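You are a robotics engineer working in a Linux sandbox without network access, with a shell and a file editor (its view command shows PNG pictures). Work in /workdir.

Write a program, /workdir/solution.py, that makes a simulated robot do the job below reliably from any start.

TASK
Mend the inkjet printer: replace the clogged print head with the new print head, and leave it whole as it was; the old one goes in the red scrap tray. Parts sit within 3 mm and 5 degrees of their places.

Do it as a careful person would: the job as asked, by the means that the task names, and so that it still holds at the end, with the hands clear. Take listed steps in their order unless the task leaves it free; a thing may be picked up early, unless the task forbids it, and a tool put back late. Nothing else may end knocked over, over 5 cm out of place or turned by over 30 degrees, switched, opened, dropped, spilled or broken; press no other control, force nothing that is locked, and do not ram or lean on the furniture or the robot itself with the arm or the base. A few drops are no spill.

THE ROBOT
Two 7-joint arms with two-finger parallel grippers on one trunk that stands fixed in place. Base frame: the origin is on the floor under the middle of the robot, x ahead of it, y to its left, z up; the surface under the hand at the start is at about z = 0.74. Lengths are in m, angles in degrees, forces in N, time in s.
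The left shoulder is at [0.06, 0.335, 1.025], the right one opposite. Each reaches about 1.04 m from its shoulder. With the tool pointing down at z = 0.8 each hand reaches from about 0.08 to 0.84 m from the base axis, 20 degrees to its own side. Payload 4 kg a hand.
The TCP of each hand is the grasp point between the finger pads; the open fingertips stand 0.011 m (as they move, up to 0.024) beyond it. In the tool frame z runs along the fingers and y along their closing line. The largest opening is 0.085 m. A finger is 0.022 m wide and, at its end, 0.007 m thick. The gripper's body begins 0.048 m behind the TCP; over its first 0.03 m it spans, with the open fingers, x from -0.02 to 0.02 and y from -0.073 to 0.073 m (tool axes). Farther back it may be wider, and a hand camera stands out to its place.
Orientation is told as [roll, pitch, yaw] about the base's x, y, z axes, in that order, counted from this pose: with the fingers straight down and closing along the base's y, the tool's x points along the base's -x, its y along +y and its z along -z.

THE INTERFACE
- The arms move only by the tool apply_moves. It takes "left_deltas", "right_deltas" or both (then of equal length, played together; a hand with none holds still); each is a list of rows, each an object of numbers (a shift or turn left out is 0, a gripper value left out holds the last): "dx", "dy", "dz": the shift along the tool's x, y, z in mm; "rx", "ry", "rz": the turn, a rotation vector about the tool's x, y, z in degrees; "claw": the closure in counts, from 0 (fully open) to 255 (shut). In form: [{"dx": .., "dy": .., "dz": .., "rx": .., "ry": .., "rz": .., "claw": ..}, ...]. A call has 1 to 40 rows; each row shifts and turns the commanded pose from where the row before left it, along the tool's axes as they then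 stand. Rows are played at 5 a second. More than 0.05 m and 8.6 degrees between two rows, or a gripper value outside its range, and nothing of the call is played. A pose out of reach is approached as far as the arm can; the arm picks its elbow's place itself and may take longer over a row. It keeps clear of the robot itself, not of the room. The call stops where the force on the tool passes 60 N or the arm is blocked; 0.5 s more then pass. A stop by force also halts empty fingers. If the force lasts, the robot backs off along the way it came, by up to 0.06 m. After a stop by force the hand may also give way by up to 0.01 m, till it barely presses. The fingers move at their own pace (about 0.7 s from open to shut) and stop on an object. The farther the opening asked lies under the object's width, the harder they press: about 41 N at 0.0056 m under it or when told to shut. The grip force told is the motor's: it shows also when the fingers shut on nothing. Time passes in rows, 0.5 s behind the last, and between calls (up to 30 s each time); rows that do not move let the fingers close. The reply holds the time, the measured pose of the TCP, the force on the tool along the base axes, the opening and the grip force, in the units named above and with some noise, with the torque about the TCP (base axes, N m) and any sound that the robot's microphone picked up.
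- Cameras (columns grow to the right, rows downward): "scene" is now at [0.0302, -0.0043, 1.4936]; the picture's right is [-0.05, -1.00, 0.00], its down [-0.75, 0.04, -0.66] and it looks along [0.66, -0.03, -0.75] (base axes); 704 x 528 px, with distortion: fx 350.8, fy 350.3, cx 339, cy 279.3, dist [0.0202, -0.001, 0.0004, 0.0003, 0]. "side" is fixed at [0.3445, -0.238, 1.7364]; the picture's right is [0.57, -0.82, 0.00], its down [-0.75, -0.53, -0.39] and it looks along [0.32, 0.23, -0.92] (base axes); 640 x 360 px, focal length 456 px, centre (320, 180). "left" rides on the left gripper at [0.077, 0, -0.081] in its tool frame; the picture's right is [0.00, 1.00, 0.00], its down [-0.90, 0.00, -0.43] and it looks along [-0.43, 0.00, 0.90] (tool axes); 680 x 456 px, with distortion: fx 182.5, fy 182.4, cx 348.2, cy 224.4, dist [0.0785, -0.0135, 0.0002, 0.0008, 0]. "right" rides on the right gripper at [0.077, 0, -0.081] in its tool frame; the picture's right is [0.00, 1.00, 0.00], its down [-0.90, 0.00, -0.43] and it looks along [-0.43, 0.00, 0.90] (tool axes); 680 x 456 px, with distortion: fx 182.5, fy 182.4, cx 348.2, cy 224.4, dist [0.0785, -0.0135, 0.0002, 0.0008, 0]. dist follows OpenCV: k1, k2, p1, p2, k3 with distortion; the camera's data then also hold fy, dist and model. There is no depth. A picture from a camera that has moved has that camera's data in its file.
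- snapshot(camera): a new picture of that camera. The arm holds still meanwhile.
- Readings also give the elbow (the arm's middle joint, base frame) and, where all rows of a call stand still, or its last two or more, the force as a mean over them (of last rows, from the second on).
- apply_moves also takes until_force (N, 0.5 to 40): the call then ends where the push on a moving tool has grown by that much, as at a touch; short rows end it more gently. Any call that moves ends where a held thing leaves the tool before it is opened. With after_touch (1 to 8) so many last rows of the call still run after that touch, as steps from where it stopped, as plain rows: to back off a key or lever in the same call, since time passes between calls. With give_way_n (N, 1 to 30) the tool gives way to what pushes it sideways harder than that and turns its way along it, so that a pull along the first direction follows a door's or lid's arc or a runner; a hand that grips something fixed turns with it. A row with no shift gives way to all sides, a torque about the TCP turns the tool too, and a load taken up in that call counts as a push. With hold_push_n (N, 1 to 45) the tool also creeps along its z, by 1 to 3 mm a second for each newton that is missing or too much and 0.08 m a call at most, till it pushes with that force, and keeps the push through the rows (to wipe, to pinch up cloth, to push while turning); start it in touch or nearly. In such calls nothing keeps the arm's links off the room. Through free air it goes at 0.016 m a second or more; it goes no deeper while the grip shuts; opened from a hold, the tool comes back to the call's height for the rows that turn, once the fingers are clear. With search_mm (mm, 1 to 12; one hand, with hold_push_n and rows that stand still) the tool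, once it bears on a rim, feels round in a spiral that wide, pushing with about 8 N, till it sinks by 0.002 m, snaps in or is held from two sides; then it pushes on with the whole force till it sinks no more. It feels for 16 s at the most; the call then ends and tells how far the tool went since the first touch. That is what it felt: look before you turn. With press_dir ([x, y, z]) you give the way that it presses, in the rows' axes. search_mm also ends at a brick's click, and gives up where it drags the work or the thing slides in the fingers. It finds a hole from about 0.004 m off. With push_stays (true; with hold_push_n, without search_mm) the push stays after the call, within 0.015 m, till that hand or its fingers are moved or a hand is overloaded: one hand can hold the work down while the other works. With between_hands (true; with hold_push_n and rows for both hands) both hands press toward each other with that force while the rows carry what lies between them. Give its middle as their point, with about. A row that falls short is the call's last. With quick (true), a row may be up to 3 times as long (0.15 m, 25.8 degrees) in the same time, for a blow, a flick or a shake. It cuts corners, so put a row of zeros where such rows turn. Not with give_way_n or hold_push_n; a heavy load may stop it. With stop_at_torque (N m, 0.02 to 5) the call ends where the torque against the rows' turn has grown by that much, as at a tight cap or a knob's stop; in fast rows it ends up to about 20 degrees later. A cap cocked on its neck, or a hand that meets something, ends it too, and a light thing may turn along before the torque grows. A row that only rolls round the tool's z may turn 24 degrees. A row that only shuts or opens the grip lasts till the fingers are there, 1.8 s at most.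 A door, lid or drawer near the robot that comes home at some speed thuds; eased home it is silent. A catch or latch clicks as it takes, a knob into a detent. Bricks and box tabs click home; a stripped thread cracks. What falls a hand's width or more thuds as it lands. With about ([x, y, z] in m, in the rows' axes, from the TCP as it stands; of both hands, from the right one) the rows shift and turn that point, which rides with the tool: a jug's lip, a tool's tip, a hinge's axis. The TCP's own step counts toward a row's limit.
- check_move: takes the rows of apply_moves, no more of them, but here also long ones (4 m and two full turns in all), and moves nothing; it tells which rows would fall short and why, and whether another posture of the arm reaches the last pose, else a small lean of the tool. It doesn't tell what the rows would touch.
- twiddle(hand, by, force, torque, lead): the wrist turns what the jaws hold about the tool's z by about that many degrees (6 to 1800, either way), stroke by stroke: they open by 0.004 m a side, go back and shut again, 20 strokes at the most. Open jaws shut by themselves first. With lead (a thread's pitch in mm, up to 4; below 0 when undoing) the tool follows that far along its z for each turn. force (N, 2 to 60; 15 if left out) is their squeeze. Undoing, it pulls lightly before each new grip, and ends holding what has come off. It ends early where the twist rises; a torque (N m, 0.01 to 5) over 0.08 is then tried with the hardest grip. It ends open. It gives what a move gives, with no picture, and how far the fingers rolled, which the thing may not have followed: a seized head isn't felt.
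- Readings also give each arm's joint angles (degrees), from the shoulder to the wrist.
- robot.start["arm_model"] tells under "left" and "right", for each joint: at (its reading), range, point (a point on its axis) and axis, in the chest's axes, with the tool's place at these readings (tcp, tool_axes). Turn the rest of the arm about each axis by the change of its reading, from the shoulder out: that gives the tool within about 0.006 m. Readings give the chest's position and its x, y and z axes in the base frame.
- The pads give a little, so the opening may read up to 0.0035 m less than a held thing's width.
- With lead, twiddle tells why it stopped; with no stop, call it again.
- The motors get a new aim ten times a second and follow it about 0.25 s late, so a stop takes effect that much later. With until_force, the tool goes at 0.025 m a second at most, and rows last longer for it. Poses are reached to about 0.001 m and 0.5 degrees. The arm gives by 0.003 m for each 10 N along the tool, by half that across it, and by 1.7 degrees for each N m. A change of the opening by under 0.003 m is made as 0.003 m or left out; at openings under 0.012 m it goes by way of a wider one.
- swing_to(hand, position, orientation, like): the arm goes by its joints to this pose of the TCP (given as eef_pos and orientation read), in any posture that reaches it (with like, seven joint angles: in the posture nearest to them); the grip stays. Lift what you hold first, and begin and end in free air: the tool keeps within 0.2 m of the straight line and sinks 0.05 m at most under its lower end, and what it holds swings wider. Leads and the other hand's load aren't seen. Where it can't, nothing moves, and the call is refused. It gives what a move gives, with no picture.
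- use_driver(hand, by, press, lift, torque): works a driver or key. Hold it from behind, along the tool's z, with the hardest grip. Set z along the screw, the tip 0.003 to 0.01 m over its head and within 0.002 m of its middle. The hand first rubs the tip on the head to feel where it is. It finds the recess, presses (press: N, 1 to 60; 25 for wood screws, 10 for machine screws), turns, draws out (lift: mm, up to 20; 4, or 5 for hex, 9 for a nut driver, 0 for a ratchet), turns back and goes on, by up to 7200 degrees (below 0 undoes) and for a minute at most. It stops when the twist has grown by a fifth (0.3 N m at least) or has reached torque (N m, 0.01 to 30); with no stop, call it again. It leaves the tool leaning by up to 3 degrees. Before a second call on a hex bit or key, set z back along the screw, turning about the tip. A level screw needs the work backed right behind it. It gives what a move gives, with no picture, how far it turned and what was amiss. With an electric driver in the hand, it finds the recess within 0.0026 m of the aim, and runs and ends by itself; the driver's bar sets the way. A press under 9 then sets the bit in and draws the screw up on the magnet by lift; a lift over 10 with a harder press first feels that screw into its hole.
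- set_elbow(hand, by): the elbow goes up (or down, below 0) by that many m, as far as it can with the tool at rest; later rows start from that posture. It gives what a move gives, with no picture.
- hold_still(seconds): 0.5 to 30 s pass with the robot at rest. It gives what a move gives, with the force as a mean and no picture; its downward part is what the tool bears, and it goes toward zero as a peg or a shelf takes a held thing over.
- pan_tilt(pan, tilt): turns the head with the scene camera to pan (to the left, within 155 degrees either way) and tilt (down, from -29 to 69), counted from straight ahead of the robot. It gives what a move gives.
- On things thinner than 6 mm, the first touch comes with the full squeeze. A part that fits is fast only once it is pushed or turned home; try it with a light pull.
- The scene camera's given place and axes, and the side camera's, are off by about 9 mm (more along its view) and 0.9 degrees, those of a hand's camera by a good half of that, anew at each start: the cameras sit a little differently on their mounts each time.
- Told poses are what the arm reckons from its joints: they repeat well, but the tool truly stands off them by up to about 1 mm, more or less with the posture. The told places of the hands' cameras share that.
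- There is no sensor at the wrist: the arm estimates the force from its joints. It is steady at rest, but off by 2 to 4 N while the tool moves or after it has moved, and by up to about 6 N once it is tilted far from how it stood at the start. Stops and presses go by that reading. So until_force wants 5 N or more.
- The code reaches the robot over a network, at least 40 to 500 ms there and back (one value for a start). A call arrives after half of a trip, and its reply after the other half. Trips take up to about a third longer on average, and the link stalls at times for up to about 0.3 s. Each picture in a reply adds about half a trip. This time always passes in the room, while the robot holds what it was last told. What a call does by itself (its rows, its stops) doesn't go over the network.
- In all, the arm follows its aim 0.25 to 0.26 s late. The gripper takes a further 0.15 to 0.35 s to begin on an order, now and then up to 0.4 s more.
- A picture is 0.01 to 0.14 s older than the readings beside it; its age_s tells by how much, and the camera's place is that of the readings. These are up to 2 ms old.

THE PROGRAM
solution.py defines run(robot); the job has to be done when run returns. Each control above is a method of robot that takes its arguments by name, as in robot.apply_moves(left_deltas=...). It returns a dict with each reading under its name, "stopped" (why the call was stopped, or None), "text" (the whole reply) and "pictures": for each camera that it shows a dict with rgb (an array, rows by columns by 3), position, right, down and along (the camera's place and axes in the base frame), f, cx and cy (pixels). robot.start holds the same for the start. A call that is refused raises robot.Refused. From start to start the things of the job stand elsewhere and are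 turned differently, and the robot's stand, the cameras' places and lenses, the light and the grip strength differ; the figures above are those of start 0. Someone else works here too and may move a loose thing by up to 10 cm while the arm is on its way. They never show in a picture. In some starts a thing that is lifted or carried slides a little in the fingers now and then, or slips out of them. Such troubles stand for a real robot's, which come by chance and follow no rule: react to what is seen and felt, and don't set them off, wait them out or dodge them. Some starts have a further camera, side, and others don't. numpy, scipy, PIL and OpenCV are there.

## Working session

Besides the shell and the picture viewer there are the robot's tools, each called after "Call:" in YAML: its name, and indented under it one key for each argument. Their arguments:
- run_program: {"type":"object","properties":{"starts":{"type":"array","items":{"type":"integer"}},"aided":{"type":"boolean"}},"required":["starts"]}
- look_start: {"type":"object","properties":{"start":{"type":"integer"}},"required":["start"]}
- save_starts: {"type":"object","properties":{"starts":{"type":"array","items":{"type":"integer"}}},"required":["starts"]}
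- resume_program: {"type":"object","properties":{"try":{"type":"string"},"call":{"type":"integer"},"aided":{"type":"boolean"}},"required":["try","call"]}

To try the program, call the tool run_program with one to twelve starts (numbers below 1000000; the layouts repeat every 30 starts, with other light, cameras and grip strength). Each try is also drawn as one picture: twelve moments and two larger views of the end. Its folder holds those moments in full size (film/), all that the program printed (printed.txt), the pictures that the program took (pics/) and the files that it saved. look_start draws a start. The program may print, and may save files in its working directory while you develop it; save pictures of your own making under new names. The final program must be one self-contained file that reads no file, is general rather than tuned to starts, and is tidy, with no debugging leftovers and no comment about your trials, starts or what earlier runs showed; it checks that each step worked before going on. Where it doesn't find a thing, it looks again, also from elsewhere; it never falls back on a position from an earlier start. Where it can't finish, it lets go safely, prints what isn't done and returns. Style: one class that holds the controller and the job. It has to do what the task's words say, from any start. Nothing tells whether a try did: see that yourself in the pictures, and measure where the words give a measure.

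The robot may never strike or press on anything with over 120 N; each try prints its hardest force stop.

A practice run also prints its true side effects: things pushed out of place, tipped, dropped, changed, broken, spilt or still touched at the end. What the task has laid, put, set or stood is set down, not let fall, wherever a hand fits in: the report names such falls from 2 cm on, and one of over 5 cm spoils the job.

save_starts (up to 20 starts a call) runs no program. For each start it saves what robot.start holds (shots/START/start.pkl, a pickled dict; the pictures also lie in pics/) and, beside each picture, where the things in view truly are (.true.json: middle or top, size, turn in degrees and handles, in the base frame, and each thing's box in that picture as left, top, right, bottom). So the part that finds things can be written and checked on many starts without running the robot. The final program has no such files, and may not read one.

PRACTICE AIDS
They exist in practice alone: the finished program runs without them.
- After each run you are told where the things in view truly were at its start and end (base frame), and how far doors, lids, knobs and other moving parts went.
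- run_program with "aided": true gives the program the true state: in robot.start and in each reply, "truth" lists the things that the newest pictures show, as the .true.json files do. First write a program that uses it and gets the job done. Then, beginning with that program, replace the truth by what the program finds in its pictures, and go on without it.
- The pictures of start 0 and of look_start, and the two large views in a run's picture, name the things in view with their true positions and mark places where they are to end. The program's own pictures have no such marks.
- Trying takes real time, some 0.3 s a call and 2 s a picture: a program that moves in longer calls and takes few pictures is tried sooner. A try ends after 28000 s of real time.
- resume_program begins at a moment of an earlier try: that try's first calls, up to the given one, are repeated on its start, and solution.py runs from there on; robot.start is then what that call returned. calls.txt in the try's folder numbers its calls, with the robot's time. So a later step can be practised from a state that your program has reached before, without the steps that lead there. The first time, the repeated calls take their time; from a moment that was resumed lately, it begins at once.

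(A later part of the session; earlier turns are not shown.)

View /workdir/pics/m.png

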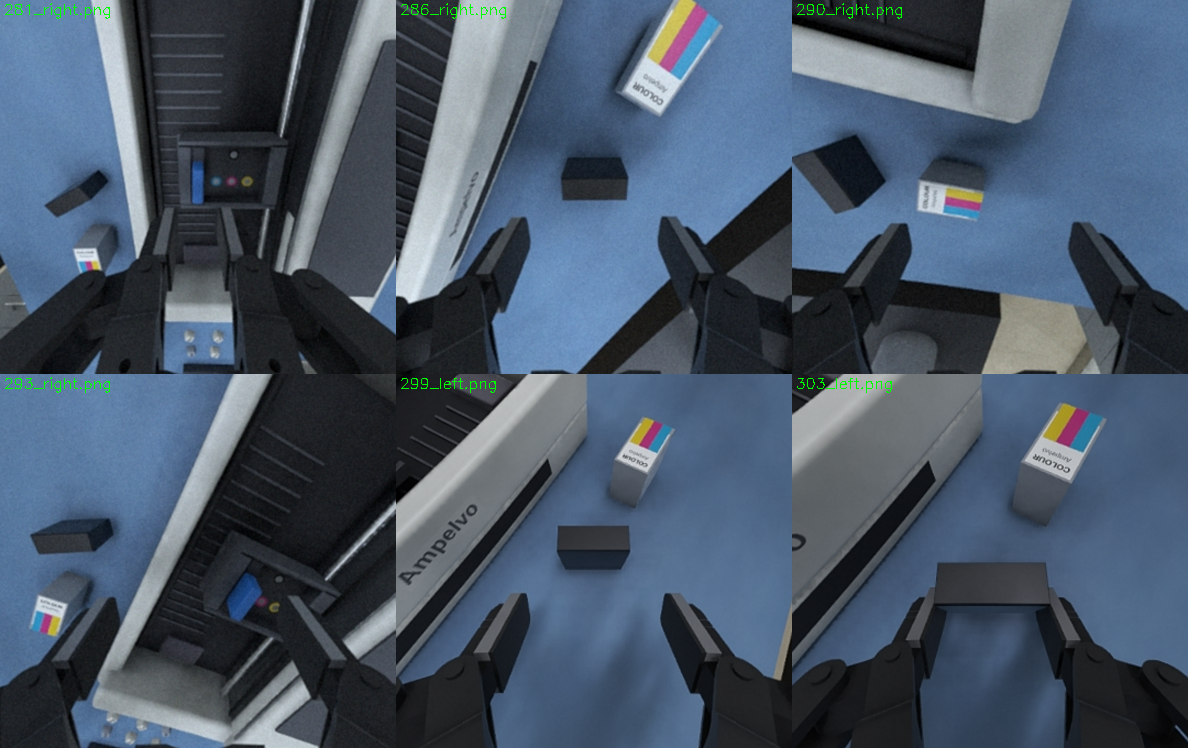

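```bash
cd /workdir; md5sum solution.py; cat src/*.py | md5sum; wc -l src/*.py; ls; ls runs | tail -25
```

```text
23117974976f979964bfe0b3a7a25e70  solution.py
23117974976f979964bfe0b3a7a25e70  -
  226 src/a_geom.py
   64 src/b_models.py
  123 src/c_views.py
  251 src/d_search.py
  152 src/e_plan.py
  716 src/f_job.py
 1532 total
dev
pics
runs
shots
solution.py
src
src_014
src_015
src_018
src_020
src_023
src_025
start0
024_start29
024_start3
024_start6
024_start9
025_start14
026_start43
026_start44
026_start45
026_start46
026_start47
026_start48
026_start49
026_start50
026_start51
026_start52
027_start53
027_start54
027_start55
027_start56
027_start57
027_start60
027_start61
027_start62
027_start63
027_start64
```

```bash
cd /workdir; cat src/e_plan.py
```

```text
# ---------------------------------------------------------------- arms, grasps and routes

DOWN = np.diag([-1.0, 1.0, -1.0, 1.0])
SHOULDERS = {"left": np.array([0.06, 0.335, 1.025]), "right": np.array([0.06, -0.335, 1.025])}
WIDEST = 0.085
STANDOFF = rigid((0, 0, -0.06))
TIPS = rigid((0, 0, -0.024))  # from the shut fingers' tips to the grasp point
ROW_KEYS = ("dx", "dy", "dz", "rx", "ry", "rz")


def tool_pose(point, yaw, lean=(0, 0, 0)):
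    """The tool at a point: fingers down and turned by yaw, then leant by a level rotation vector."""
    return rigid(point, lean) @ yawed(yaw) @ DOWN


def azimuth_of(vectors):
    return np.degrees(np.arctan2(vectors[..., 1], vectors[..., 0]))


def posture(hand, poses):
    """The wrist's place, counted from the shoulder, and its roll, counted from the middle of its range."""
    arm = poses[..., :3, 3] - 0.31 * poses[..., :3, 2] - SHOULDERS[hand]
    return arm, (yaw_of(poses @ DOWN) - azimuth_of(arm)) % 360 - 180


def effort(hand, poses):
    """How awkward tool poses are for an arm that must also withdraw from them; infinite when out of reach."""
    arm, roll = posture(hand, poses)
    fingers = poses[..., :3, 2]
    reach = np.linalg.norm([arm + 0.06 * UP, arm - 0.06 * fingers], axis=-1).max(0)
    lean, inward = tilt_of(poses @ DOWN), -(unit(arm * LEVEL) * fingers).sum(-1)
    cost = lean / 25 + (lean / 50) ** 4 + (roll / 125) ** 4
    cost = cost + 50 * np.maximum(reach - 0.68, 0) + 4 * np.maximum(inward, 0)
    roomy = (np.linalg.norm(arm, axis=-1) > 0.3) & (arm[..., 0] > 0.17)
    return np.where(roomy & (reach < 0.71) & (lean < 63) & (abs(roll) < 140) & (inward < 0.4), cost, np.inf)


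def between(hand, start, end, pitch):
    """Even steps from one tool pose to another, the way round that keeps the wrist within its range."""
    ends = np.array([start, end])
    arms, rolls = posture(hand, ends)
    yaws = azimuth_of(arms) + rolls + 180
    states = np.column_stack([ends[:, :3, 3], turn_of(ends @ DOWN @ yawed(-yaws)), yaws])
    change = states[1] - states[0]
    distance, angle = np.linalg.norm(change[:3]), np.linalg.norm(change[3:6]) + abs(change[6])
    count = max(int(max(distance / pitch, angle / 8) + 0.999), 1)
    path = states[0] + np.arange(1, count + 1)[:, None] / count * change
    return tool_pose(path[:, :3], path[:, 6], path[:, 3:6])


def steps_through(hand, waypoints, pitch):
    return np.concatenate([waypoints[:1]] + [between(hand, *pair, pitch) for pair in zip(waypoints, waypoints[1:])])


def rows_along(poses):
    """The rows for apply_moves that lead from each pose to the next."""
    steps = inverse(poses[:-1]) @ poses[1:]
    return [dict(zip(ROW_KEYS, row)) for row in np.column_stack([steps[:, :3, 3] / MM, turn_of(steps)]).tolist()]


def widened(heights, margin):
    return cv2.dilate(heights, disc(margin / CELL))


def detour(hand, start, end, heights):
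    """The pose by which the way between two poses is short and leads over little but bare table."""
    path, heights = between(hand, start, end, 0.01), widened(heights, 0.05) - TABLE_Z
    vias = shifted(path[len(path) // 2], grid(*[np.arange(-0.2, 0.21, 0.02)] * 2, [0]))
    cost = 0.01 * np.minimum(effort(hand, vias), 1000)
    for stop in (start[:3, 3], end[:3, 3]):
        legs = vias[:, :3, 3] - stop
        below = map_at(heights, stop + spread(0, 1, 0.05)[:, None, None] * legs).mean(0)
        cost += np.linalg.norm(legs, axis=1) * (1 + 30 * below)
    return vias[cost.argmin()]


def route(hand, waypoints, points, heights, pitch):
    """Steps that keep the tool's points above the heights: straight up, through the waypoints, straight down."""
    path = steps_through(hand, waypoints, pitch)
    levels = np.pad(path[:, 2, 3] + np.maximum(rise_needed(heights, path, points), 0), 1, mode="edge")
    path[:, 2, 3] = np.max([levels[:-2], levels[1:-1], levels[2:]], 0)
    descent = between(hand, path[-1], waypoints[-1], 0.012)
    return np.concatenate([steps_through(hand, [waypoints[0], *path], 1.5 * pitch), descent])


def viewpoints(hand, middle, aside, points, heights):
    """Up to three tool poses above the heights from which the hand's camera sees a point from different sides."""
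    outward, found = middle - SHOULDERS[hand], []
    leans = np.multiply.outer(np.arange(0, 51, 10), unit(np.cross(outward, UP)))
    for roll in (-105, 0, 105):
        poses = tool_pose(middle, azimuth_of(outward) + 180 + roll, leans) @ rigid((0, aside, -0.1))
        poses[:, 2, 3] += np.maximum(rise_needed(heights, poses, points), 0)
        costs = effort(hand, poses) + 20 * poses[:, 2, 3]
        if costs.min() < np.inf:
            found.append(poses[costs.argmin()])
    return found


@functools.cache
def gripper_points(millimetres):
    """Points all over the gripper at this opening, closer together on the fingers."""
    points = []
    for box in gripper_shape(millimetres * MM).boxes:
        pitch = 0.005 if box[1, 2] > -0.04 else 0.012
        lattice = grid(*[np.linspace(low, high, int((high - low) / pitch) + 2) for low, high in box.T])
        points.append(lattice[~within(box, lattice, -1e-6)])
    return np.vstack(points)


@functools.cache
def grasps_of(name):
    """The ways to take a part by two opposite faces; those straight down on its top are fit to seat it."""
    shape, grasps, axes = SHAPES[name], [], np.eye(3)
    depths = (0.017 if "head" in name else 0.013, 0.009)
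    for box, axis, angle, flip, depth in itertools.product(shape.boxes, range(3), range(0, 360, 15), (1, -1), depths):
        half, closing = (box[1] - box[0]) / 2, flip * axes[axis]
        approach = np.cos(np.radians(angle)) * axes[axis - 1] + np.sin(np.radians(angle)) * axes[axis - 2]
        extent, width = approach ** 2 @ half, 2 * half[axis]
        pose = rigid(box.mean(0) - approach * (max(extent - depth, 3 * MM - extent) + tip_length(width)))
        pose[:3, :3] = np.column_stack([np.cross(closing, approach), closing, approach])
        points = np.vstack([gripper_points(round(width / MM) + gape) for gape in (2, 20)])
        points = place(pose, points[points[:, 2] > -0.06])
        if not any(within(other, points).any() for other in shape.boxes):
            seating = (axis, angle, depth) == (0, 180, depths[0]) and (box == shape.boxes[-1]).all()
            cost = 0.5 * (not seating) + (depth < 0.01)
            grasps.append(SimpleNamespace(pose=pose, width=width, seating=seating, cost=cost))
    return grasps


def clear_of(heights, poses, width, gape):
    """Which tool poses leave room for the open fingers, for their way in and for their closing."""
    opened, closed = gripper_points(round((width + gape) / MM)), gripper_points(round(width / MM))
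    swept = np.vstack([opened, closed[closed[:, 2] > 0], place(STANDOFF, opened[::3])])
    return rise_needed(heights, poses, swept) < -1.5 * MM


def grasp_efforts(grasp, poses, heights):
    """For each hand, the cost of a grasp on a part in each of the poses; infinite where it plainly lacks room."""
    tools = poses @ grasp.pose
    efforts = np.array([effort(hand, tools) for hand in SHOULDERS]) + grasp.cost
    reachable = np.flatnonzero(efforts.min(0) < np.inf)
    if len(reachable):
        corners = np.vstack([grid(*box.T) for box in gripper_shape(grasp.width + 0.014).boxes])
        efforts[:, reachable[rise_needed(heights, tools[reachable], corners) > -2 * MM]] = np.inf
    return efforts


def fit_to_seat(name, grip):
    """Whether a part with this pose in the tool's frame can be pressed into its seat."""
    return any(grasp.seating and close(inverse(grip), grasp.pose, 0.01, 10) for grasp in grasps_of(name))
```

```bash
cd /workdir; cat src/f_job.py
```

```text
# ---------------------------------------------------------------- the job

PARKED = {hand: tool_pose((0.32, 0.52 * side, 1.02), 180 + 35 * side) for hand, side in (("left", 1), ("right", -1))}
PARKED_JOINTS = [-35, 5, 0, 105, 0, 70, 0]
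STAGING = {"colour cartridge": (-0.18, -0.15, 0), "black cartridge": (-0.18, -0.06, 0),  # in the printer's frame
           "old head": (-0.18, 0.1, 0), "new head": (-0.18, 0.1, 0)}
BRACE = tool_pose((-0.091, 0.06, 0.084), 35, (-31, -22, 0)) @ TIPS  # fingertips on the front ledge
STRONG_REACH = 0.53  # from the shoulder to where an arm can still pull a part off
STILL = [{"dx": 0.0}] * 2
FLAT, TIPPED = (8, 8, 1, 0.3, 0.3, 8), (8, 8, 8, 10, 10, 10)  # slacks of a thing at rest
RAW_MOUNT, TRUED_MOUNT = (4, 4, 10, 0.7, 0.7, 0.7), (1, 1, 2, 0.2, 0.2, 0.2)  # slacks of a hand's camera
SLIDE = (4, 0.5, 3, 0.15, 4, 0.3)  # slack of a part between the fingers
SLIDES = np.array([rigid((x * MM, 0, z * MM), (0, turn, 0))
                   for x, z, turn in grid(range(-12, 13, 2), range(-6, 17, 2), range(-24, 25, 4))])
GAPES = (0.02, 0.014, 0.009)  # how much wider than a part the fingers open, as room allows
NUDGES = np.array([(0, 0, 0), (0, 1.5, 0), (0, -1.5, 0), (1.5, 0, 0), (-1.5, 0, 0), (0, 3, 0), (0, -3, 0)]) * MM


class Setback(Exception):
    """A step did not work out, and is worth another go."""


class Impasse(Exception):
    """The job cannot be finished."""


class PrinterRepair:
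    """Drives the two arms and changes the print head."""

    def __init__(self, robot):
        self.robot, self.readings, self.sounds = robot, robot.start, ""
        self.mounts = dict.fromkeys(("scene", "left", "right"), np.eye(4))
        self.places = {}  # the poses of the things that are at rest
        self.clutter, self.bulk = relief([]), np.zeros(MAP_SHAPE, bool)  # what else is on the table
        self.home = None  # the printer's pose at the outset
        self.held = None  # the part in a hand, and how it is gripped
        self.lost = None  # the name and last place of a thing that has to be looked for
        self.vouched = None  # the part whose pose several views have just borne out
        self.latched = set()  # the parts that were heard to snap in
        self.shunned = []  # hands and tool poses that have failed
        self.left_behind = []  # the poses that the part at hand was taken from

    # ------------------------------------------------------------ readings and moves

    def tool(self, hand):
        pose = rigid(self.readings[f"{hand}_eef_pos"])
        pose[:3, :3] = Rotation.from_euler("xyz", self.readings[f"{hand}_orientation"], degrees=True).as_matrix()
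        return pose @ DOWN

    def width(self, hand):
        return self.readings[f"{hand}_gripper_width"]

    def force(self, hand):
        return np.array(self.readings[f"{hand}_force"])

    def holds(self, hand):
        return self.held is not None and self.held.hand == hand

    def play(self, hand, rows, **options):
        """Plays rows, watching the part in the fingers; tells whether the arm was stopped."""
        for first in range(0, len(rows), 40):
            self.readings = self.robot.apply_moves(**{f"{hand}_deltas": rows[first:first + 40]}, **options)
            self.sounds += str(self.readings.get("heard", ""))
            stopped = self.readings["stopped"] or ""
            if self.held and (self.width(self.held.hand) < 0.003 or "left the tool" in stopped):
                held, self.held = self.held, None
                self.lost = held.name, (self.tool(held.hand) @ held.grip)[:3, 3]
                raise Setback(f"the {held.name} slipped out of the fingers")
            if stopped:
                return True
        return False

    def set_opening(self, hand, width):
        self.play(hand, [{"claw": round(255 * max(1 - width / WIDEST, 0))}])

    def steer(self, hand, start, end):
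        """Moves the arm's aim as from one pose to another, whether or not the tool can follow."""
        return self.play(hand, rows_along(steps_through(hand, [start, end], 0.01)) + STILL)

    def shift(self, hand, step):
        return self.steer(hand, self.tool(hand), shifted(self.tool(hand), step))

    def follow(self, hand, path):
        """Goes through free air along a path of poses."""
        stopped = self.play(hand, rows_along(np.concatenate([[self.tool(hand)], path])) + STILL)
        if stopped or gap(self.tool(hand), path[-1])[0] > 0.02:
            self.shunned.append((hand, path[-1]))
            raise Setback(f"the {hand} arm did not get where it was going")

    def glide(self, hand, target, pitch=0.012):
        self.follow(hand, between(hand, self.tool(hand), target, pitch))

    def settle(self, hand, target):
        """Glides to a pose as exactly as the arm's friction allows."""
        for _ in range(4):
            if close(self.tool(hand), target, 0.8 * MM, 0.5):
                return
            self.glide(hand, target)

    def feel(self, hand, target, force=6):
        """Goes slowly toward a pose until the tool meets something; tells how far short it stays."""
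        short = np.inf
        while True:
            before = short
            path = steps_through(hand, [self.tool(hand), target], 0.003)
            stopped = self.play(hand, rows_along(path), until_force=force)
            short = gap(self.tool(hand), target)[0]
            if not stopped or before - short < 2 * MM:
                return short

    def bear_down(self, hand, rows, force, **options):
        self.play(hand, rows, hold_push_n=force, press_dir=(-UP @ self.tool(hand)[:3, :3]).tolist(), **options)

    def bulk_of(self, hand):
        """Points of the gripper and of what it holds, in the tool's frame."""
        points = gripper_points(round(self.width(hand) / MM))[::2]
        if self.holds(hand):
            shape = SHAPES[self.held.name]
            return np.vstack([points, place(self.held.grip, np.vstack([shape.corners, shape.skin]))])
        return points

    def ceiling(self, hand):
        """The heights that a hand keeps above: a part is carried low, an empty hand gives things a wide berth."""
        if not self.holds(hand):
            return widened(self.heights(), 0.03) + 0.03
        heights = widened(self.heights(), 0.015)
        return heights + np.where(heights > TABLE_Z + MM, 0.022, 0.013)

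    def travel(self, hand, target):
        waypoints, pitch = [self.tool(hand), target], 0.015 if self.holds(hand) else 0.03
        if self.holds(hand) and gap(*waypoints)[0] > 0.1:
            waypoints.insert(1, detour(hand, *waypoints, self.heights()))
        path = route(hand, waypoints, self.bulk_of(hand), self.ceiling(hand), pitch)
        samples = path[np.linspace(0, len(path) - 1, min(len(path), 40)).astype(int)]
        if "fall short" in self.robot.check_move(**{f"{hand}_deltas": rows_along(samples)})["text"]:
            self.shunned.append((hand, target))
            raise Setback(f"the {hand} arm cannot reach there")
        self.follow(hand, path[1:])

    def swing_home(self, hand):
        position, yaw = PARKED[hand][:3, 3].tolist(), float(yaw_of(PARKED[hand] @ DOWN))
        self.readings = self.robot.swing_to(hand=hand, position=position, orientation=[0, 0, yaw], like=PARKED_JOINTS)

    def park(self, *hands):
        for hand in hands:
            if gap(self.tool(hand), PARKED[hand])[0] > 0.03:
                try:
                    self.travel(hand, PARKED[hand])
                except Setback:
                    self.shift(hand, max(PARKED[hand][2, 3] - self.tool(hand)[2, 3], 0) * UP)
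                    if self.tool(hand)[2, 3] < TABLE_Z + 0.2:
                        raise
                    self.swing_home(hand)

    def make_way_for(self, hand):
        self.park("left" if hand == "right" else "right")

    def let_go(self, hand, opening):
        """Opens the fingers and draws them back along their length."""
        self.held = None
        self.set_opening(hand, opening)
        self.glide(hand, self.tool(hand) @ STANDOFF)

    # ------------------------------------------------------------ what is where

    def things(self, *without):
        return [(SHAPES[name], pose) for name, pose in self.places.items() if name not in without]

    def heights(self, *without):
        return np.maximum(self.clutter, relief(self.things(*without)))

    def seat(self, name):
        return self.places["printer"] @ SEATS[name]

    def seated(self):
        return [name for name in SEATS if name in self.places and close(self.places[name], self.seat(name), 0.004, 6)]

    def move_printer(self, motion):
        for name in ["printer", *self.seated()]:
            self.places[name] = motion @ self.places[name]

    def lies_flat(self, name):
        return (SHAPES[name].rests[:, 2, :3] @ self.places[name][2, :3]).max() > np.cos(np.radians(2))

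    def has_arrived(self, name, goal):
        pose = self.places[name]
        on_table = pose[2, 3] + underside(SHAPES[name], pose) < TABLE_Z + 0.01
        if goal == "tray":
            corners = place(inverse(self.places["tray"]) @ pose, SHAPES[name].corners)
            return on_table and abs(corners[:, :2]).max() < SHAPES["tray"].corners.max()
        return name in self.latched if goal == "printer" else on_table and tilt_of(pose) < 3

    # ------------------------------------------------------------ looking

    def look(self, camera):
        picture = self.robot.snapshot(camera=camera)["pictures"][camera]
        blockers = [(gripper_shape(self.width(hand)), self.tool(hand)) for hand in SHOULDERS]
        return make_view(picture, self.mounts[camera], blockers)

    def load(self):
        return [(SHAPES[self.held.name], self.tool(self.held.hand) @ self.held.grip)] if self.held else []

    def look_around(self, middle, hand=None, aside=0.0):
        """Views of a point from several sides, by the hand that gets there best; from aside they are flatter."""
        hand = hand or (self.held.hand if self.held else "left" if middle[1] >= 0 else "right")
        self.make_way_for(hand)
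        if not self.held:
            self.set_opening(hand, WIDEST)
        views = []
        for pose in viewpoints(hand, middle, aside, self.bulk_of(hand), self.ceiling(hand)):
            try:
                self.travel(hand, pose)
            except Setback:
                if self.readings["stopped"]:
                    raise
                continue
            views.append(self.look(hand))
            views[-1].blockers += self.load()
        return views

    def search(self, name, views, middle, radius, pitch, turns, slack):
        """The best sighting of a thing in weighed views, within so far of a point."""
        places = middle[:2] + grid(*[np.arange(-radius, radius, pitch)] * 2)
        free, others = ~map_at(self.bulk, places), self.things(name)
        return recognise(views, SHAPES[name], turns, places[free] if free.sum() > 8 else places, others, slack)

    def weighed(self, views, *without):
        for view in views:
            weigh(view, self.things(*without), self.bulk)
        return views

    def align(self, camera, views, slack, mount_slack=(0,) * 6):
        """Fits the printer with what sits in it, and the camera on its mount; tells whether the edges agree."""
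        names, pivot = ["printer", *self.seated()], self.places["printer"] @ rigid(0.1 * UP)
        group, state = [(SHAPES[name], self.places[name]) for name in names], np.zeros(12)
        if any(mount_slack):
            state = rough_state(self.weighed(views, *names), group, slack, pivot, mount_slack)
        others = self.things(*names) + self.load()
        motion, mount, share = fit(views, group, others, slack, pivot, mount_slack, state, (6, 5, 4, 3, 2, 2))
        if share > 0.55:
            self.move_printer(motion)
            self.mounts[camera] = self.mounts[camera] @ mount
            for view in views:
                view.pose = view.pose @ mount
        return share > 0.55

    def spot_printer(self):
        """The printer's pose as the head camera has it."""
        shape, places = SHAPES["printer"], grid(np.arange(0.3, 1, 0.015), np.arange(-0.6, 0.6, 0.015))
        self.park("left", "right")
        for pan in (0, 25, -25):
            self.readings = self.robot.pan_tilt(pan=pan, tilt=50)
            views = self.weighed([self.look("scene")], *self.places)
            poses = resting_poses(views, shape, yawed(np.arange(-20, 21, 5)), places, relief([]))
            sighting = best_sighting(views, shape, shortlist(views, shape, poses, 3), [], FLAT)
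            if sighting.sure:
                return rigid((*sighting.pose[:2, 3], TABLE_Z), yaw_of(sighting.pose) * UP)
        raise Impasse("the printer is not to be seen")

    def measure_printer(self, mount_slack):
        """Looks at the printer closely with the right hand, to tell its place and that of the hand's camera."""
        for height in (0.1, 0.14, 0.18):
            views = self.look_around(self.places["printer"][:3, 3] + height * UP, "right")
            if views and self.align("right", views, (20, 20, 0.5, 0.03, 0.03, 3), mount_slack):
                return
            self.move_printer(self.spot_printer() @ inverse(self.places["printer"]))
        raise Impasse("the printer cannot be made out")

    def survey(self):
        """Finds the tray and the new head, and charts what else is on the table."""
        self.park("left", "right")
        view, printer = self.look("scene"), self.places["printer"][:3, 3]
        self.align("scene", [view], (0,) * 6, (8, 8, 15, 0.9, 0.9, 0.9))
        for name in ("tray", "new head"):
            sighting = self.search(name, self.weighed([view], name), printer, 0.55, 0.008, with_yaws(np.eye(4)), FLAT)
            self.places[name] = sighting.pose
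            self.clutter, self.bulk = chart_clutter(view, self.things())

    def true_left_camera(self):
        views = self.look_around(place(self.places["printer"], np.array([(-0.05, 0.1, 0.08)]))[0], "left")
        if not views or not self.align("left", views, (0.7, 0.7, 0.5, 0.03, 0.03, 0.1), RAW_MOUNT):
            print("The left camera could not be checked against the printer.")

    def confirm(self, name, views):
        """Checks in close views that a thing is where it is believed to be, and trues its pose."""
        shape, pose, others = SHAPES[name], self.places[name], self.things(name) + self.load()
        if name == "printer" or name in self.seated():
            if not self.align("right", views, (1.5, 1.5, 0.3, 0.03, 0.03, 0.4)):
                self.measure_printer(TRUED_MOUNT)
                raise Setback("the printer has shifted")
            return
        for view in views:
            weigh(view, others, self.bulk)
        steps = grid(*[np.arange(-12, 13, 3) * MM] * 2, [0], [0], [0], np.arange(-15, 16, 5))
        poses = nudged(pose, steps[:, :3], steps[:, 3:])
        slack = FLAT if self.lies_flat(name) else (2, 2, 1, 2, 2, 2)
        sighting = best_sighting(views, shape, [pose, *shortlist(views, shape, poses, 2)], others, slack)
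< truncated lines 300-426 >
...ed():  # with the camera away from the hand that holds the printer down
            return "right", next(grasp for grasp in grasps if grasp.seating and grasp.pose[1, 0] < 0), 0.018
        choices, tools = self.destinations(name, goal), pose @ np.array([grasp.pose for grasp in grasps])
        picks = []
        for hand in SHOULDERS:
            costs = self.cost(hand, tools)
            for k in np.flatnonzero(costs < np.inf):
                grasp, tool = grasps[k], tools[k:k + 1]
                gape = next((gape for gape in GAPES if clear_of(choices.heights, tool, grasp.width, gape)[0]), None)
                if gape:
                    put = self.best_put(name, goal, hand, inverse(grasp.pose), grasp.width, choices)
                    picks.append((costs[k] + grasp.cost - 200 * gape + put[0], hand, grasp, gape))
        best = min(picks, key=lambda pick: pick[0], default=[np.inf])
        return best[1:] if best[0] < np.inf else None

    def best_rake(self, name):
        """The hand, its pose on a part's top and the stroke that take the part toward more room."""
        shape, pose, heights = SHAPES[name], self.places[name], self.heights(name)
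        skin, ways = place(pose, shape.skin), 0.035 * yawed(np.arange(0, 360, 15))[:, :3, 0]
        room = cv2.distanceTransform(np.uint8(heights < skin[:, 2].min() + 0.008), cv2.DIST_L2, 3)
        way = ways[np.sqrt(map_at(room, skin + 0.6 * ways[:, None])).mean(1).argmax()]
        turns = grid(np.arange(0, 360, 30), *[np.arange(-30, 31, 15)] * 2, [0])
        poses = tool_pose(pose[:3, 3] - 0.35 * way, turns[:, 0], turns[:, 1:]) @ TIPS
        poses[:, 2, 3] += rise_needed(relief([(shape, pose)]), poses, gripper_points(0))
        clear = clear_of(heights, poses, 0, 0) & clear_of(heights, shifted(poses, way), 0, 0)
        costs = {hand: np.where(clear, self.cost(hand, poses), np.inf) for hand in SHOULDERS}
        hand = min(costs, key=lambda hand: costs[hand].min())
        if costs[hand].min() == np.inf:
            raise Impasse(f"the {name} lies where it cannot be taken")
        return hand, poses[costs[hand].argmin()], way

    # ------------------------------------------------------------ taking and putting

    def rake(self, name):
        """Draws a part out of a tight spot, with the shut fingertips pressed on its top."""
        hand, start, way = self.best_rake(name)
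        self.make_way_for(hand)
        self.set_opening(hand, 0)
        self.travel(hand, start @ STANDOFF)
        self.lost = name, self.places[name][:3, 3]
        if self.feel(hand, start @ rigid((0, 0, 0.01))) < 0.02:
            tool = self.tool(hand)
            self.bear_down(hand, STILL + rows_along(steps_through(hand, [tool, shifted(tool, way)], 0.003)), 10)
        self.glide(hand, self.tool(hand) @ STANDOFF)

    def pick(self, name, goal):
        choice = self.best_pick(name, goal)
        if not choice:
            self.rake(name)
            raise Setback(f"the {name} lay too tight for the fingers")
        hand, grasp, gape = choice
        self.make_way_for(hand)
        self.set_opening(hand, grasp.width + gape)
        self.travel(hand, self.places[name] @ grasp.pose @ STANDOFF)
        self.confirm(name, [self.look(hand)])
        target = self.places[name] @ grasp.pose
        self.settle(hand, target @ STANDOFF)
        self.vouched, seated = None, name in self.seated()
        if self.feel(hand, target, 7) < 0.003:
            self.settle(hand, target)
            resting = self.force(hand)
            self.set_opening(hand, 0)
            if abs(self.width(hand) - grasp.width) < 0.004:
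                self.left_behind.append(self.places.pop(name))
                grip = inverse(self.tool(hand)) @ self.left_behind[-1]
                self.held = SimpleNamespace(name=name, hand=hand, grip=grip, seen=grip, width=grasp.width, gape=gape)
                self.take_hold(seated, resting)
                return
        self.shunned.append((hand, target))
        self.lost = name, self.places[name][:3, 3]
        self.let_go(hand, grasp.width + gape)
        raise Setback(f"the fingers missed the {name}")

    def take_hold(self, seated, resting):
        """Notes how the part just gripped looks in the hand, and pulls it free if it sits in the printer."""
        held = self.held
        seen = self.see_grip(self.look(held.hand))
        if seen is not None:
            held.seen = seen
            if not seated and not close(held.grip, seen, 0.005, 6):
                held.grip = seen
        if seated and not self.pull_free(resting):
            self.places[held.name] = self.seat(held.name)
            self.let_go(held.hand, held.width + held.gape)
            self.readings = self.robot.set_elbow(hand="right", by=-0.1)
            raise Setback(f"the {held.name} did not come off")

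    def pull_free(self, resting):
        """Holds the printer down with the left hand while the right one pulls its part up."""
        brace = self.places["printer"] @ BRACE
        self.set_opening("left", 0)
        self.travel("left", shifted(brace, 0.015 * UP) @ STANDOFF @ STANDOFF)
        self.settle("left", shifted(brace, 0.015 * UP))
        free = False
        if 0.005 < self.feel("left", shifted(brace, -0.012 * UP)) < 0.02:
            self.bear_down("left", STILL * 3, 18, push_stays=True)
            free = self.strain(3 * MM, resting, "pop")
        self.glide("left", shifted(brace, 0.015 * UP) @ STANDOFF @ STANDOFF, 0.02)
        self.park("left")
        return free

    def strain(self, step, resting, sound):
        """Pulls or pushes the held part in small upright steps till it gives, then takes the load off."""
        start = aim = self.tool("right")
        lever, self.sounds = start[:3, :3] @ self.held.grip[:3, 3], ""
        for _ in range(16):
            load = self.force("right") - resting
            gave = sound in self.sounds or self.tool("right")[2, 3] - start[2, 3] > 0.008
            if gave or abs(load[2]) > 51:
                break
            if step > 0:  # eases sideways loads, which would jam the part
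                before, aim = aim, shifted(aim, np.clip(0.15 * load * LEVEL, -1, 1) * MM + (0.07 * step, 0, step))
            else:  # tips the wrist as it gives, so that the push stays on the part's middle
                before, aim = aim, nudged(aim, step * UP, 9 * np.cross(UP, lever))
            self.steer("right", before, aim)
        self.steer("right", aim, self.tool("right"))
        return gave

    def put(self, goal):
        held = self.held
        hand, name = held.hand, held.name
        cost, pose, taker = self.best_put(name, goal, hand, held.grip, held.width, self.destinations(name, goal))
        if cost == np.inf:
            raise Impasse(f"there is nowhere to put the {name}")
        hover = pose @ inverse(held.grip)
        rise = rise_needed(self.ceiling(hand), hover[None], self.bulk_of(hand))[0]
        self.travel(hand, shifted(hover, rise * UP))
        view = self.look(hand)
        self.track_grip(view)
        if taker:
            before = self.places[taker]
            self.confirm(taker, [view])
            pose = self.places[taker] @ inverse(before) @ pose
        target = pose @ inverse(held.grip)
        if gap(hover, target)[0] > 0.02 or taker == "printer" and not fit_to_seat(name, held.grip):
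            raise Setback(f"the {name} has slid in the fingers")
        if taker == "printer":
            self.insert(target, rise)
            self.latched.add(name)
        else:
            self.set_down(target, rise)
        self.places[name] = pose
        self.shunned.clear()
        self.let_go(hand, held.width + 0.016)
        self.confirm(name, [self.look(hand)])

    def set_down(self, target, rise):
        hand = self.held.hand
        self.glide(hand, shifted(target, rise * UP))
        if self.feel(hand, shifted(target, -0.015 * UP)) > 0.03:
            self.shunned.append((hand, target))
            self.glide(hand, shifted(self.tool(hand), 0.01 * UP))
            raise Setback(f"something lies where the {self.held.name} was to go")

    def insert(self, target, rise):
        """Lowers the held part into its seat, a little aside if it meets the rim, and presses it till it snaps."""
        held = self.held
        for nudge in NUDGES:
            self.settle("right", shifted(target, nudge + rise * UP))
            resting, self.sounds = self.force("right"), ""
            self.feel("right", shifted(target, nudge - 0.015 * UP), 7)
            if place(self.tool("right") @ held.grip, SHAPES[held.name].corners)[:, 2].min() < RIM_Z - 0.006:
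                if "snap" in self.sounds or self.strain(-3 * MM, resting, "snap"):
                    return
                break
            self.glide("right", shifted(target, nudge + rise * UP))
        self.shunned.append(("right", target))
        raise Setback(f"the {held.name} did not go into its seat")

    def bring(self, name, goal):
        """Takes a part to the table, the tray or the printer, by as many grasps as it needs."""
        self.left_behind.clear()
        for _ in range(40):
            try:
                if self.lost:
                    self.hunt()
                elif self.held:
                    self.put(goal)
                elif self.has_arrived(name, goal):
                    return
                else:
                    self.pick(name, goal)
            except Setback as setback:
                print(f"Trying again: {setback}.")
        raise Impasse(f"the {name} could not be brought to the {goal}")

    # ------------------------------------------------------------ the printer as a whole

    def drag(self, target, lift):
        """Takes the right hand to a pose although what it grips holds it back, then takes the load off."""
        start = self.tool("right")
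        path = steps_through("right", [start, shifted(start, lift), shifted(target, lift)], 0.008)
        if not self.play("right", rows_along(path) + STILL):
            lag = np.clip((target - self.tool("right"))[:3, 3], -0.025, 0.025) * LEVEL
            if not self.shift("right", lag):
                self.shift("right", (self.tool("right") - target)[:3, 3] * LEVEL - lag - lift)

    def slide_printer(self, goal):
        """Slides the printer to a pose by its front ledge, gripped in line with its middle."""
        for _ in range(3):
            printer = self.places["printer"]
            way = (inverse(printer) @ goal)[:2, 3]
            if close(printer, goal, 0.012, 3):
                return True
            ledge = tool_pose((-0.092, np.clip(-0.116 * way[1] / (way[0] or MM), -0.105, 0.105), 0.09), 90)
            self.make_way_for("right")
            self.set_opening("right", 0.045)
            self.travel("right", printer @ ledge @ STANDOFF)
            if self.feel("right", printer @ ledge, 7) < 0.006:
                self.set_opening("right", 0)
                if abs(self.width("right") - 0.02) < 0.005:
                    self.drag(goal @ ledge, 0.005 * UP * (way[0] > 0))  # pushing would press it on the table
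                    self.move_printer(rigid((self.tool("right") - printer @ ledge)[:3, 3] * LEVEL))
            self.let_go("right", 0.045)
            self.measure_printer(TRUED_MOUNT)
        return gap(self.places["printer"], goal)[0] < 0.03

    def work_place(self):
        """Where the printer is near enough for the right arm to pull its parts off."""
        outward = self.home[:3, 3] - SHOULDERS["right"]
        slant = np.radians(np.clip(1.6 * azimuth_of(outward), -42, 42))
        poses = shifted(self.home, np.multiply.outer(np.arange(0, -0.25, -0.005), (np.cos(slant), np.sin(slant), 0)))
        reach = np.linalg.norm(poses[:, :2, 3] + 0.01 - SHOULDERS["right"][:2], axis=1)
        return poses[abs(reach - STRONG_REACH).argmin()] if reach[0] > STRONG_REACH else self.home

    def rest_place(self):
        """The printer's first place, or the nearest to it where it does not run into the tray."""
        steps = grid(*[np.arange(-0.03, 0.031, 0.005)] * 2, [0])
        poses, shape = shifted(self.home, steps), SHAPES["printer"]
        heights = widened(relief([(SHAPES["tray"], self.places["tray"])]), 0.008)
        covered = (map_at(heights, place(poses, shape.outline)) > TABLE_Z + MM).sum(1)
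        return poses[(covered + 100 * np.linalg.norm(steps, axis=1)).argmin()]

    # ------------------------------------------------------------ the steps

    def prepare(self):
        """Finds the things, and draws the printer within the arm's strong reach."""
        for hand in PARKED:
            with contextlib.suppress(self.robot.Refused):
                self.swing_home(hand)
        self.places["printer"] = self.spot_printer()
        self.places.update({name: self.seat(name) for name in ("old head", "black cartridge", "colour cartridge")})
        self.measure_printer(RAW_MOUNT)
        self.home = self.places["printer"]
        self.survey()
        self.true_left_camera()
        self.slide_printer(self.work_place())
        self.survey()

    def review(self):
        """Makes sure that the old head still lies in the tray."""
        with contextlib.suppress(Setback):
            views = self.look_around(self.places["tray"][:3, 3])
            for name in ("tray", "old head") if views else ():
                self.confirm(name, views)
        self.bring("old head", "tray")

    def tidy_up(self):
        """Sets down what is still held, slides the printer back and takes the hands away."""
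        for _ in range(3):
            try:
                if self.held:
                    held = self.held
                    self.feel(held.hand, shifted(self.tool(held.hand), -0.2 * UP))
                    self.let_go(held.hand, held.width + held.gape)
                if "tray" in self.places and not self.slide_printer(self.rest_place()):
                    print("Not done: the printer is not back in its place.")
                self.park("left", "right")
                return
            except Exception as reason:
                print(f"Tidying up was held up: {reason}.")
        print("Not done: tidying up.")

    def mend(self):
        steps = [("colour cartridge", "table"), ("black cartridge", "table"), ("old head", "tray"),
                 ("new head", "printer"), ("black cartridge", "printer"), ("colour cartridge", "printer")]
        try:
            self.prepare()
            while steps:
                self.bring(*steps[0])
                steps.pop(0)
            self.review()
            print("The new head and both cartridges are seated, and the old head lies in the tray.")
        except Exception as reason:
            left = ", ".join(f"{name} to the {goal}" for name, goal in steps) or "the last check of the tray"
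            print(f"Stopping: {reason}. Not done: {left}.")
        self.tidy_up()


def run(robot):
    PrinterRepair(robot).mend()
```

```bash
cd /workdir; sed -n 296,430p src/f_job.py
```

```text
        steps = grid(*[np.arange(-12, 13, 3) * MM] * 2, [0], [0], [0], np.arange(-15, 16, 5))
        poses = nudged(pose, steps[:, :3], steps[:, 3:])
        slack = FLAT if self.lies_flat(name) else (2, 2, 1, 2, 2, 2)
        sighting = best_sighting(views, shape, [pose, *shortlist(views, shape, poses, 2)], others, slack)
        if slack == FLAT and name not in ("tray", self.vouched):
            twin = best_way_round(views, shape, sighting, shape.rests, others, FLAT, margin=0.8)
            if twin.sure and twin is not sighting:
                self.places[name], self.vouched = twin.pose, name
                views = views + self.weighed(self.look_around(twin.pose[:3, 3], aside=0.13), name)
                twin = refine(views, shape, twin.pose, others, FLAT)
                self.places[name] = best_way_round(views, shape, twin, shape.rests, others, FLAT).pose
                raise Setback(f"the {name} lies another way round")
        if sighting.sure:
            self.places[name] = sighting.pose
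        elif self.vouched != name:
            self.lost = name, pose[:3, 3]
            raise Setback(f"the {name} is not where it was")

    def inspect(self, name, middle):
        """Sightings of a thing, lying in any way, in fresh views of a place."""
        views, shape = self.weighed(self.look_around(middle)), SHAPES[name]
        if not views:
            return []
        if name == "tray":
            return [self.search(name, views, middle, 0.14, 0.006, with_yaws(np.eye(4)), FLAT)]
        tipped = self.search(name, views, middle, 0.14, 0.006, ALL_TURNS, TIPPED)
        tipped.merit -= 0.06
        return [self.search(name, views, middle, 0.14, 0.006, with_yaws(shape.rests), FLAT), tipped,
                refine(views, shape, self.seat(name), self.things(), (1, 1, 1.5, 1, 1, 1))]

    def hideouts(self, name, last):
        """Where to look for a lost thing: where it last was, where the head camera suggests, then all round."""
        yield last
        if not self.held:
            self.park("left", "right")
        views = self.weighed([self.look("scene")])
        yield self.search(name, views, last, 0.5, 0.008, with_yaws(SHAPES[name].rests, 30), FLAT).pose[:3, 3]
        printer = self.places["printer"]
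        places = place(printer, grid([-0.22, -0.03, 0.16], [-0.3, -0.1, 0.1, 0.3, 0.5], [0.05]))
        yield from sorted(places, key=lambda middle: np.linalg.norm(middle - last))

    def seek(self, name, middle):
        """The sure sightings of a thing near a place; what might be it is looked at again from nearer by."""
        sightings, closer = self.inspect(name, middle), []
        best = likeliest(sightings)
        if best and best.merit > 1.6 and (not best.sure or np.linalg.norm(best.pose[:2, 3] - middle[:2]) > 0.06):
            closer = self.inspect(name, best.pose[:3, 3])
        return [found for found in closer if found.sure] or [found for found in sightings if found.sure]

    def hunt(self):
        """Looks for the lost thing; a faint sighting counts only when there is no plain one round about."""
        name, last = self.lost
        before, sightings = self.places.get(name), []
        middle = np.append(last[:2], map_at(self.heights(name), last) + 0.02)
        for count, middle in enumerate(self.hideouts(name, middle)):
            self.places.pop(name, None)
            sightings += self.seek(name, middle)
            if sightings and (likeliest(sightings).plain or count > 5):
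                break
        if not sightings:
            raise Impasse(f"the {name} is not to be found")
        pose = likeliest(sightings).pose
        self.places[name], self.lost = pose, None
        self.vouched = name if before is not None and gap(before, pose)[0] < 0.008 else None
        near = np.linalg.norm((map_points() - pose[:3, 3]) * LEVEL, axis=-1) < 0.1
        self.clutter[near & ~self.bulk] = TABLE_Z  # it may have been charted as clutter

    def see_grip(self, view):
        """The pose of the held part in the tool's frame, as the hand's camera has it; None if it is unclear."""
        shape, tool, others = SHAPES[self.held.name], self.tool(self.held.hand), self.things()
        known = tool @ self.held.grip
        poses = [known, *shortlist(self.weighed([view]), shape, tool @ SLIDES @ self.held.grip, 3)]
        best = max((refine([view], shape, pose, others, SLIDE, tool) for pose in poses),
                   key=lambda sighting: sighting.edges + sighting.colours - 8 * gap(known, sighting.pose)[0])
        return inverse(tool) @ best.pose if best.edges > 0.5 and best.colours > 0.4 else None

    def track_grip(self, view):
        """Follows a slide of the held part by how its look has changed."""
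        held, seen = self.held, self.see_grip(view)
        if seen is not None and not close(held.seen, seen, 2 * MM, 5):
            held.grip, held.seen = seen @ inverse(held.seen) @ held.grip, seen

    # ------------------------------------------------------------ choosing

    def cost(self, hand, poses):
        """The effort of tool poses, more near those that have failed."""
        return effort(hand, poses) + 4 * sum(alike(poses, pose) for owner, pose in self.shunned if owner == hand)

    def destinations(self, name, goal):
        """Poses in which a part may be set down, each with the cost of all the grasps from there to its goal."""
        shape, grasps, heights = SHAPES[name], grasps_of(name), widened(self.heights(name), CELL)
        turns = with_yaws(shape.rests)
        turns[:, 2, 3] = -underside(shape, turns)
        wish = place(self.places["printer"], np.array([STAGING[name]]))[0]
        spots = wish * LEVEL + grid(*[np.arange(-0.18, 0.19, 0.03)] * 2, [TABLE_Z])
        spots = spots[map_at(widened(heights + self.bulk, 0.06), spots) < TABLE_Z + 0.005]
        spots = spots[np.argsort(np.linalg.norm(spots - wish, axis=1))[:14]]
        poses = shifted(turns, spots[:, None]).reshape(-1, 4, 4)
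        stops = 7 + 10 * np.linalg.norm((poses[:, :3, 3] - wish) * LEVEL, axis=1)
        stops += 6 * sum(alike(poses, pose) for pose in self.left_behind)
        finisher = "left" if goal == "tray" else "right"
        handy = np.min([effort(finisher, poses @ grasp.pose) for grasp in grasps if grasp.seating], 0)
        costs = stops + np.where(tilt_of(poses) < 1, np.minimum(handy, 6), 60)
        on_table = len(poses)
        if goal == "tray":
            poses = np.concatenate([poses, self.places["tray"] @ shifted(turns, 0.004 * UP)])
            stops, costs = np.append(stops, np.full(len(turns), np.inf)), np.append(costs, tilt_of(turns) / 90)
        efforts = np.concatenate([grasp_efforts(grasp, poses, heights) for grasp in grasps])
        for _ in range(3):
            costs = np.minimum(costs, stops + (efforts + (efforts + costs).min(1, keepdims=True)).min(0))
        return SimpleNamespace(poses=poses, costs=costs, on_table=on_table, heights=heights)

    def best_put(self, name, goal, hand, grip, width, choices):
        """Where a part held in this way is best set down: cost, pose and what takes it (None for the table)."""
        puts = [(np.inf, None, None)]
        if goal == "printer" and hand == "right" and fit_to_seat(name, grip):
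            puts.append((self.cost(hand, self.seat(name) @ inverse(grip)), self.seat(name), "printer"))
        tools = choices.poses @ inverse(grip)
        costs = choices.costs + self.cost(hand, tools)
        for batch in np.argsort(costs)[:48].reshape(-1, 8):
            batch = batch[clear_of(choices.heights, tools[batch], width, 0.012)]
            if len(batch):
                best = batch[0]
                puts.append((costs[best], choices.poses[best], "tray" if best >= choices.on_table else None))
                break
        return min(puts, key=lambda put: put[0])

    def best_pick(self, name, goal):
        """The hand, the grasp and the fingers' gape that serve best to take a part on toward its goal."""
        pose, grasps = self.places[name], grasps_of(name)
        if name in self.seated():  # with the camera away from the hand that holds the printer down
            return "right", next(grasp for grasp in grasps if grasp.seating and grasp.pose[1, 0] < 0), 0.018
        choices, tools = self.destinations(name, goal), pose @ np.array([grasp.pose for grasp in grasps])
        picks = []
        for hand in SHOULDERS:
```

```bash
cd /workdir; cat runs/027_start61/printed.txt; sed -n 236,275p runs/027_start61/calls.txt | cut -c1-260; ls runs/027_start61; cat dev/build.sh; cat dev/replay.py; ls dev
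```

```text
Trying again: the black cartridge slipped out of the fingers.
Trying again: the black cartridge is not where it was.
Trying again: the black cartridge lies another way round.
Stopping: there is nowhere to put the black cartridge. Not done: black cartridge to the printer, colour cartridge to the printer.
236 584.4 s apply_moves
237 585.5 s apply_moves
238 586.9 s apply_moves
239 588.0 s apply_moves
240 590.0 s apply_moves
241 590.0 s snapshot
242 593.1 s apply_moves
243 593.4 s check_move
244 598.6 s apply_moves
245 598.6 s snapshot
246 601.4 s apply_moves
247 601.8 s check_move
248 605.2 s apply_moves
249 605.2 s snapshot
250 605.6 s check_move
251 609.7 s apply_moves
252 609.8 s snapshot
253 614.5 s check_move
254 619.8 s apply_moves
255 621.4 s apply_moves
256 621.7 s check_move
257 629.3 s apply_moves
258 629.3 s snapshot
259 634.9 s apply_moves
260 636.7 s apply_moves
261 636.8 s snapshot
262 640.4 s apply_moves
263 641.6 s apply_moves
264 642.9 s apply_moves
265 644.9 s apply_moves
266 645.2 s check_move
267 652.8 s apply_moves
268 654.2 s apply_moves
269 654.4 s check_move
270 658.2 s apply_moves
271 662.9 s apply_moves
272 664.8 s apply_moves
273 667.3 s apply_moves
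274 668.7 s apply_moves
275 670.0 s apply_moves
calls.txt
film
film.png
pics
printed.txt
solution.py
#!/bin/bash
cd /workdir; cat src/*.py > solution.py
for f in "$@"; do cat dev/$f.py >> solution.py; done
python3 -c "import ast;ast.parse(open('solution.py').read())" && wc -l solution.py
"""offline replay of confirm / align on recorded pictures"""
from h import *
import re,types
def module(folder='src'):
    G={}; exec(''.join(open(f).read() for f in sorted(glob.glob(f'/workdir/{folder}/*.py'))),G); return G
def log_of(d):
    f=d+'/log.txt'
    return open(f if os.path.exists(f) else d+'/printed.txt').read().split('\n')
def restore(G,d,tag):
    p=load(f'{d}/{tag}'); job=G['PrinterRepair'](types.SimpleNamespace(start=p['rep'])); vars(job).update(p['state'])
    if os.path.exists(d+'/clutter.npz'):
        c=np.load(d+'/clutter.npz'); job.clutter,job.bulk=c['clutter'],c['bulk']
    return job,p,view_of(G,p,job.mounts[p['hand']])
def confirms(pat='01[2-9]*'):
    for d in sorted(glob.glob('/workdir/runs/'+pat)):
        tag=None
        for l in log_of(d):
            m=re.match(r'    look (\S+)',l)
            if m: tag=m[1]
            m=re.match(r'  confirm (.*)',l)
            if m: yield d,tag,m[1]
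def measures(pat='01[2-9]*'):
    for d in sorted(glob.glob('/workdir/runs/'+pat)):
        tags=[]
        for l in log_of(d):
            m=re.match(r'    look (\S+)',l)
            if m: tags.append(m[1])
            if l.startswith('  measured'): yield d,tags[-3:]
base.py
build.sh
cal.pkl
cal.py
col.pkl
cont.py
debug.py
drops.py
e1.py
e2.py
e3.py
e4.py
e5.py
e6.py
e7.py
e8.py
e9.py
ed.py
h.py
hunts0.pkl
hunts1.pkl
jam.py
lib4.py
lines.py
mkresume.py
mont.py
ortho.py
post.py
press.py
pv.py
reach.npy
replay.py
show.sh
t1.py
t10.py
t11.py
t12.py
t13.py
t14.py
t15.py
t16.py
t17.py
t18.py
t19.py
t2.py
t20.py
t21.py
t22.py
t23.py
t24.py
t25.py
t26.py
t27.py
t28.py
t29.py
t3.py
t30.py
t31.py
t32.py
t33.py
t34.py
t35.py
t36.py
t37.py
t4.py
t5.py
t6.py
t7.py
t8.py
t9.py
torq.py
tr.py
tri.py
true22.pkl
```

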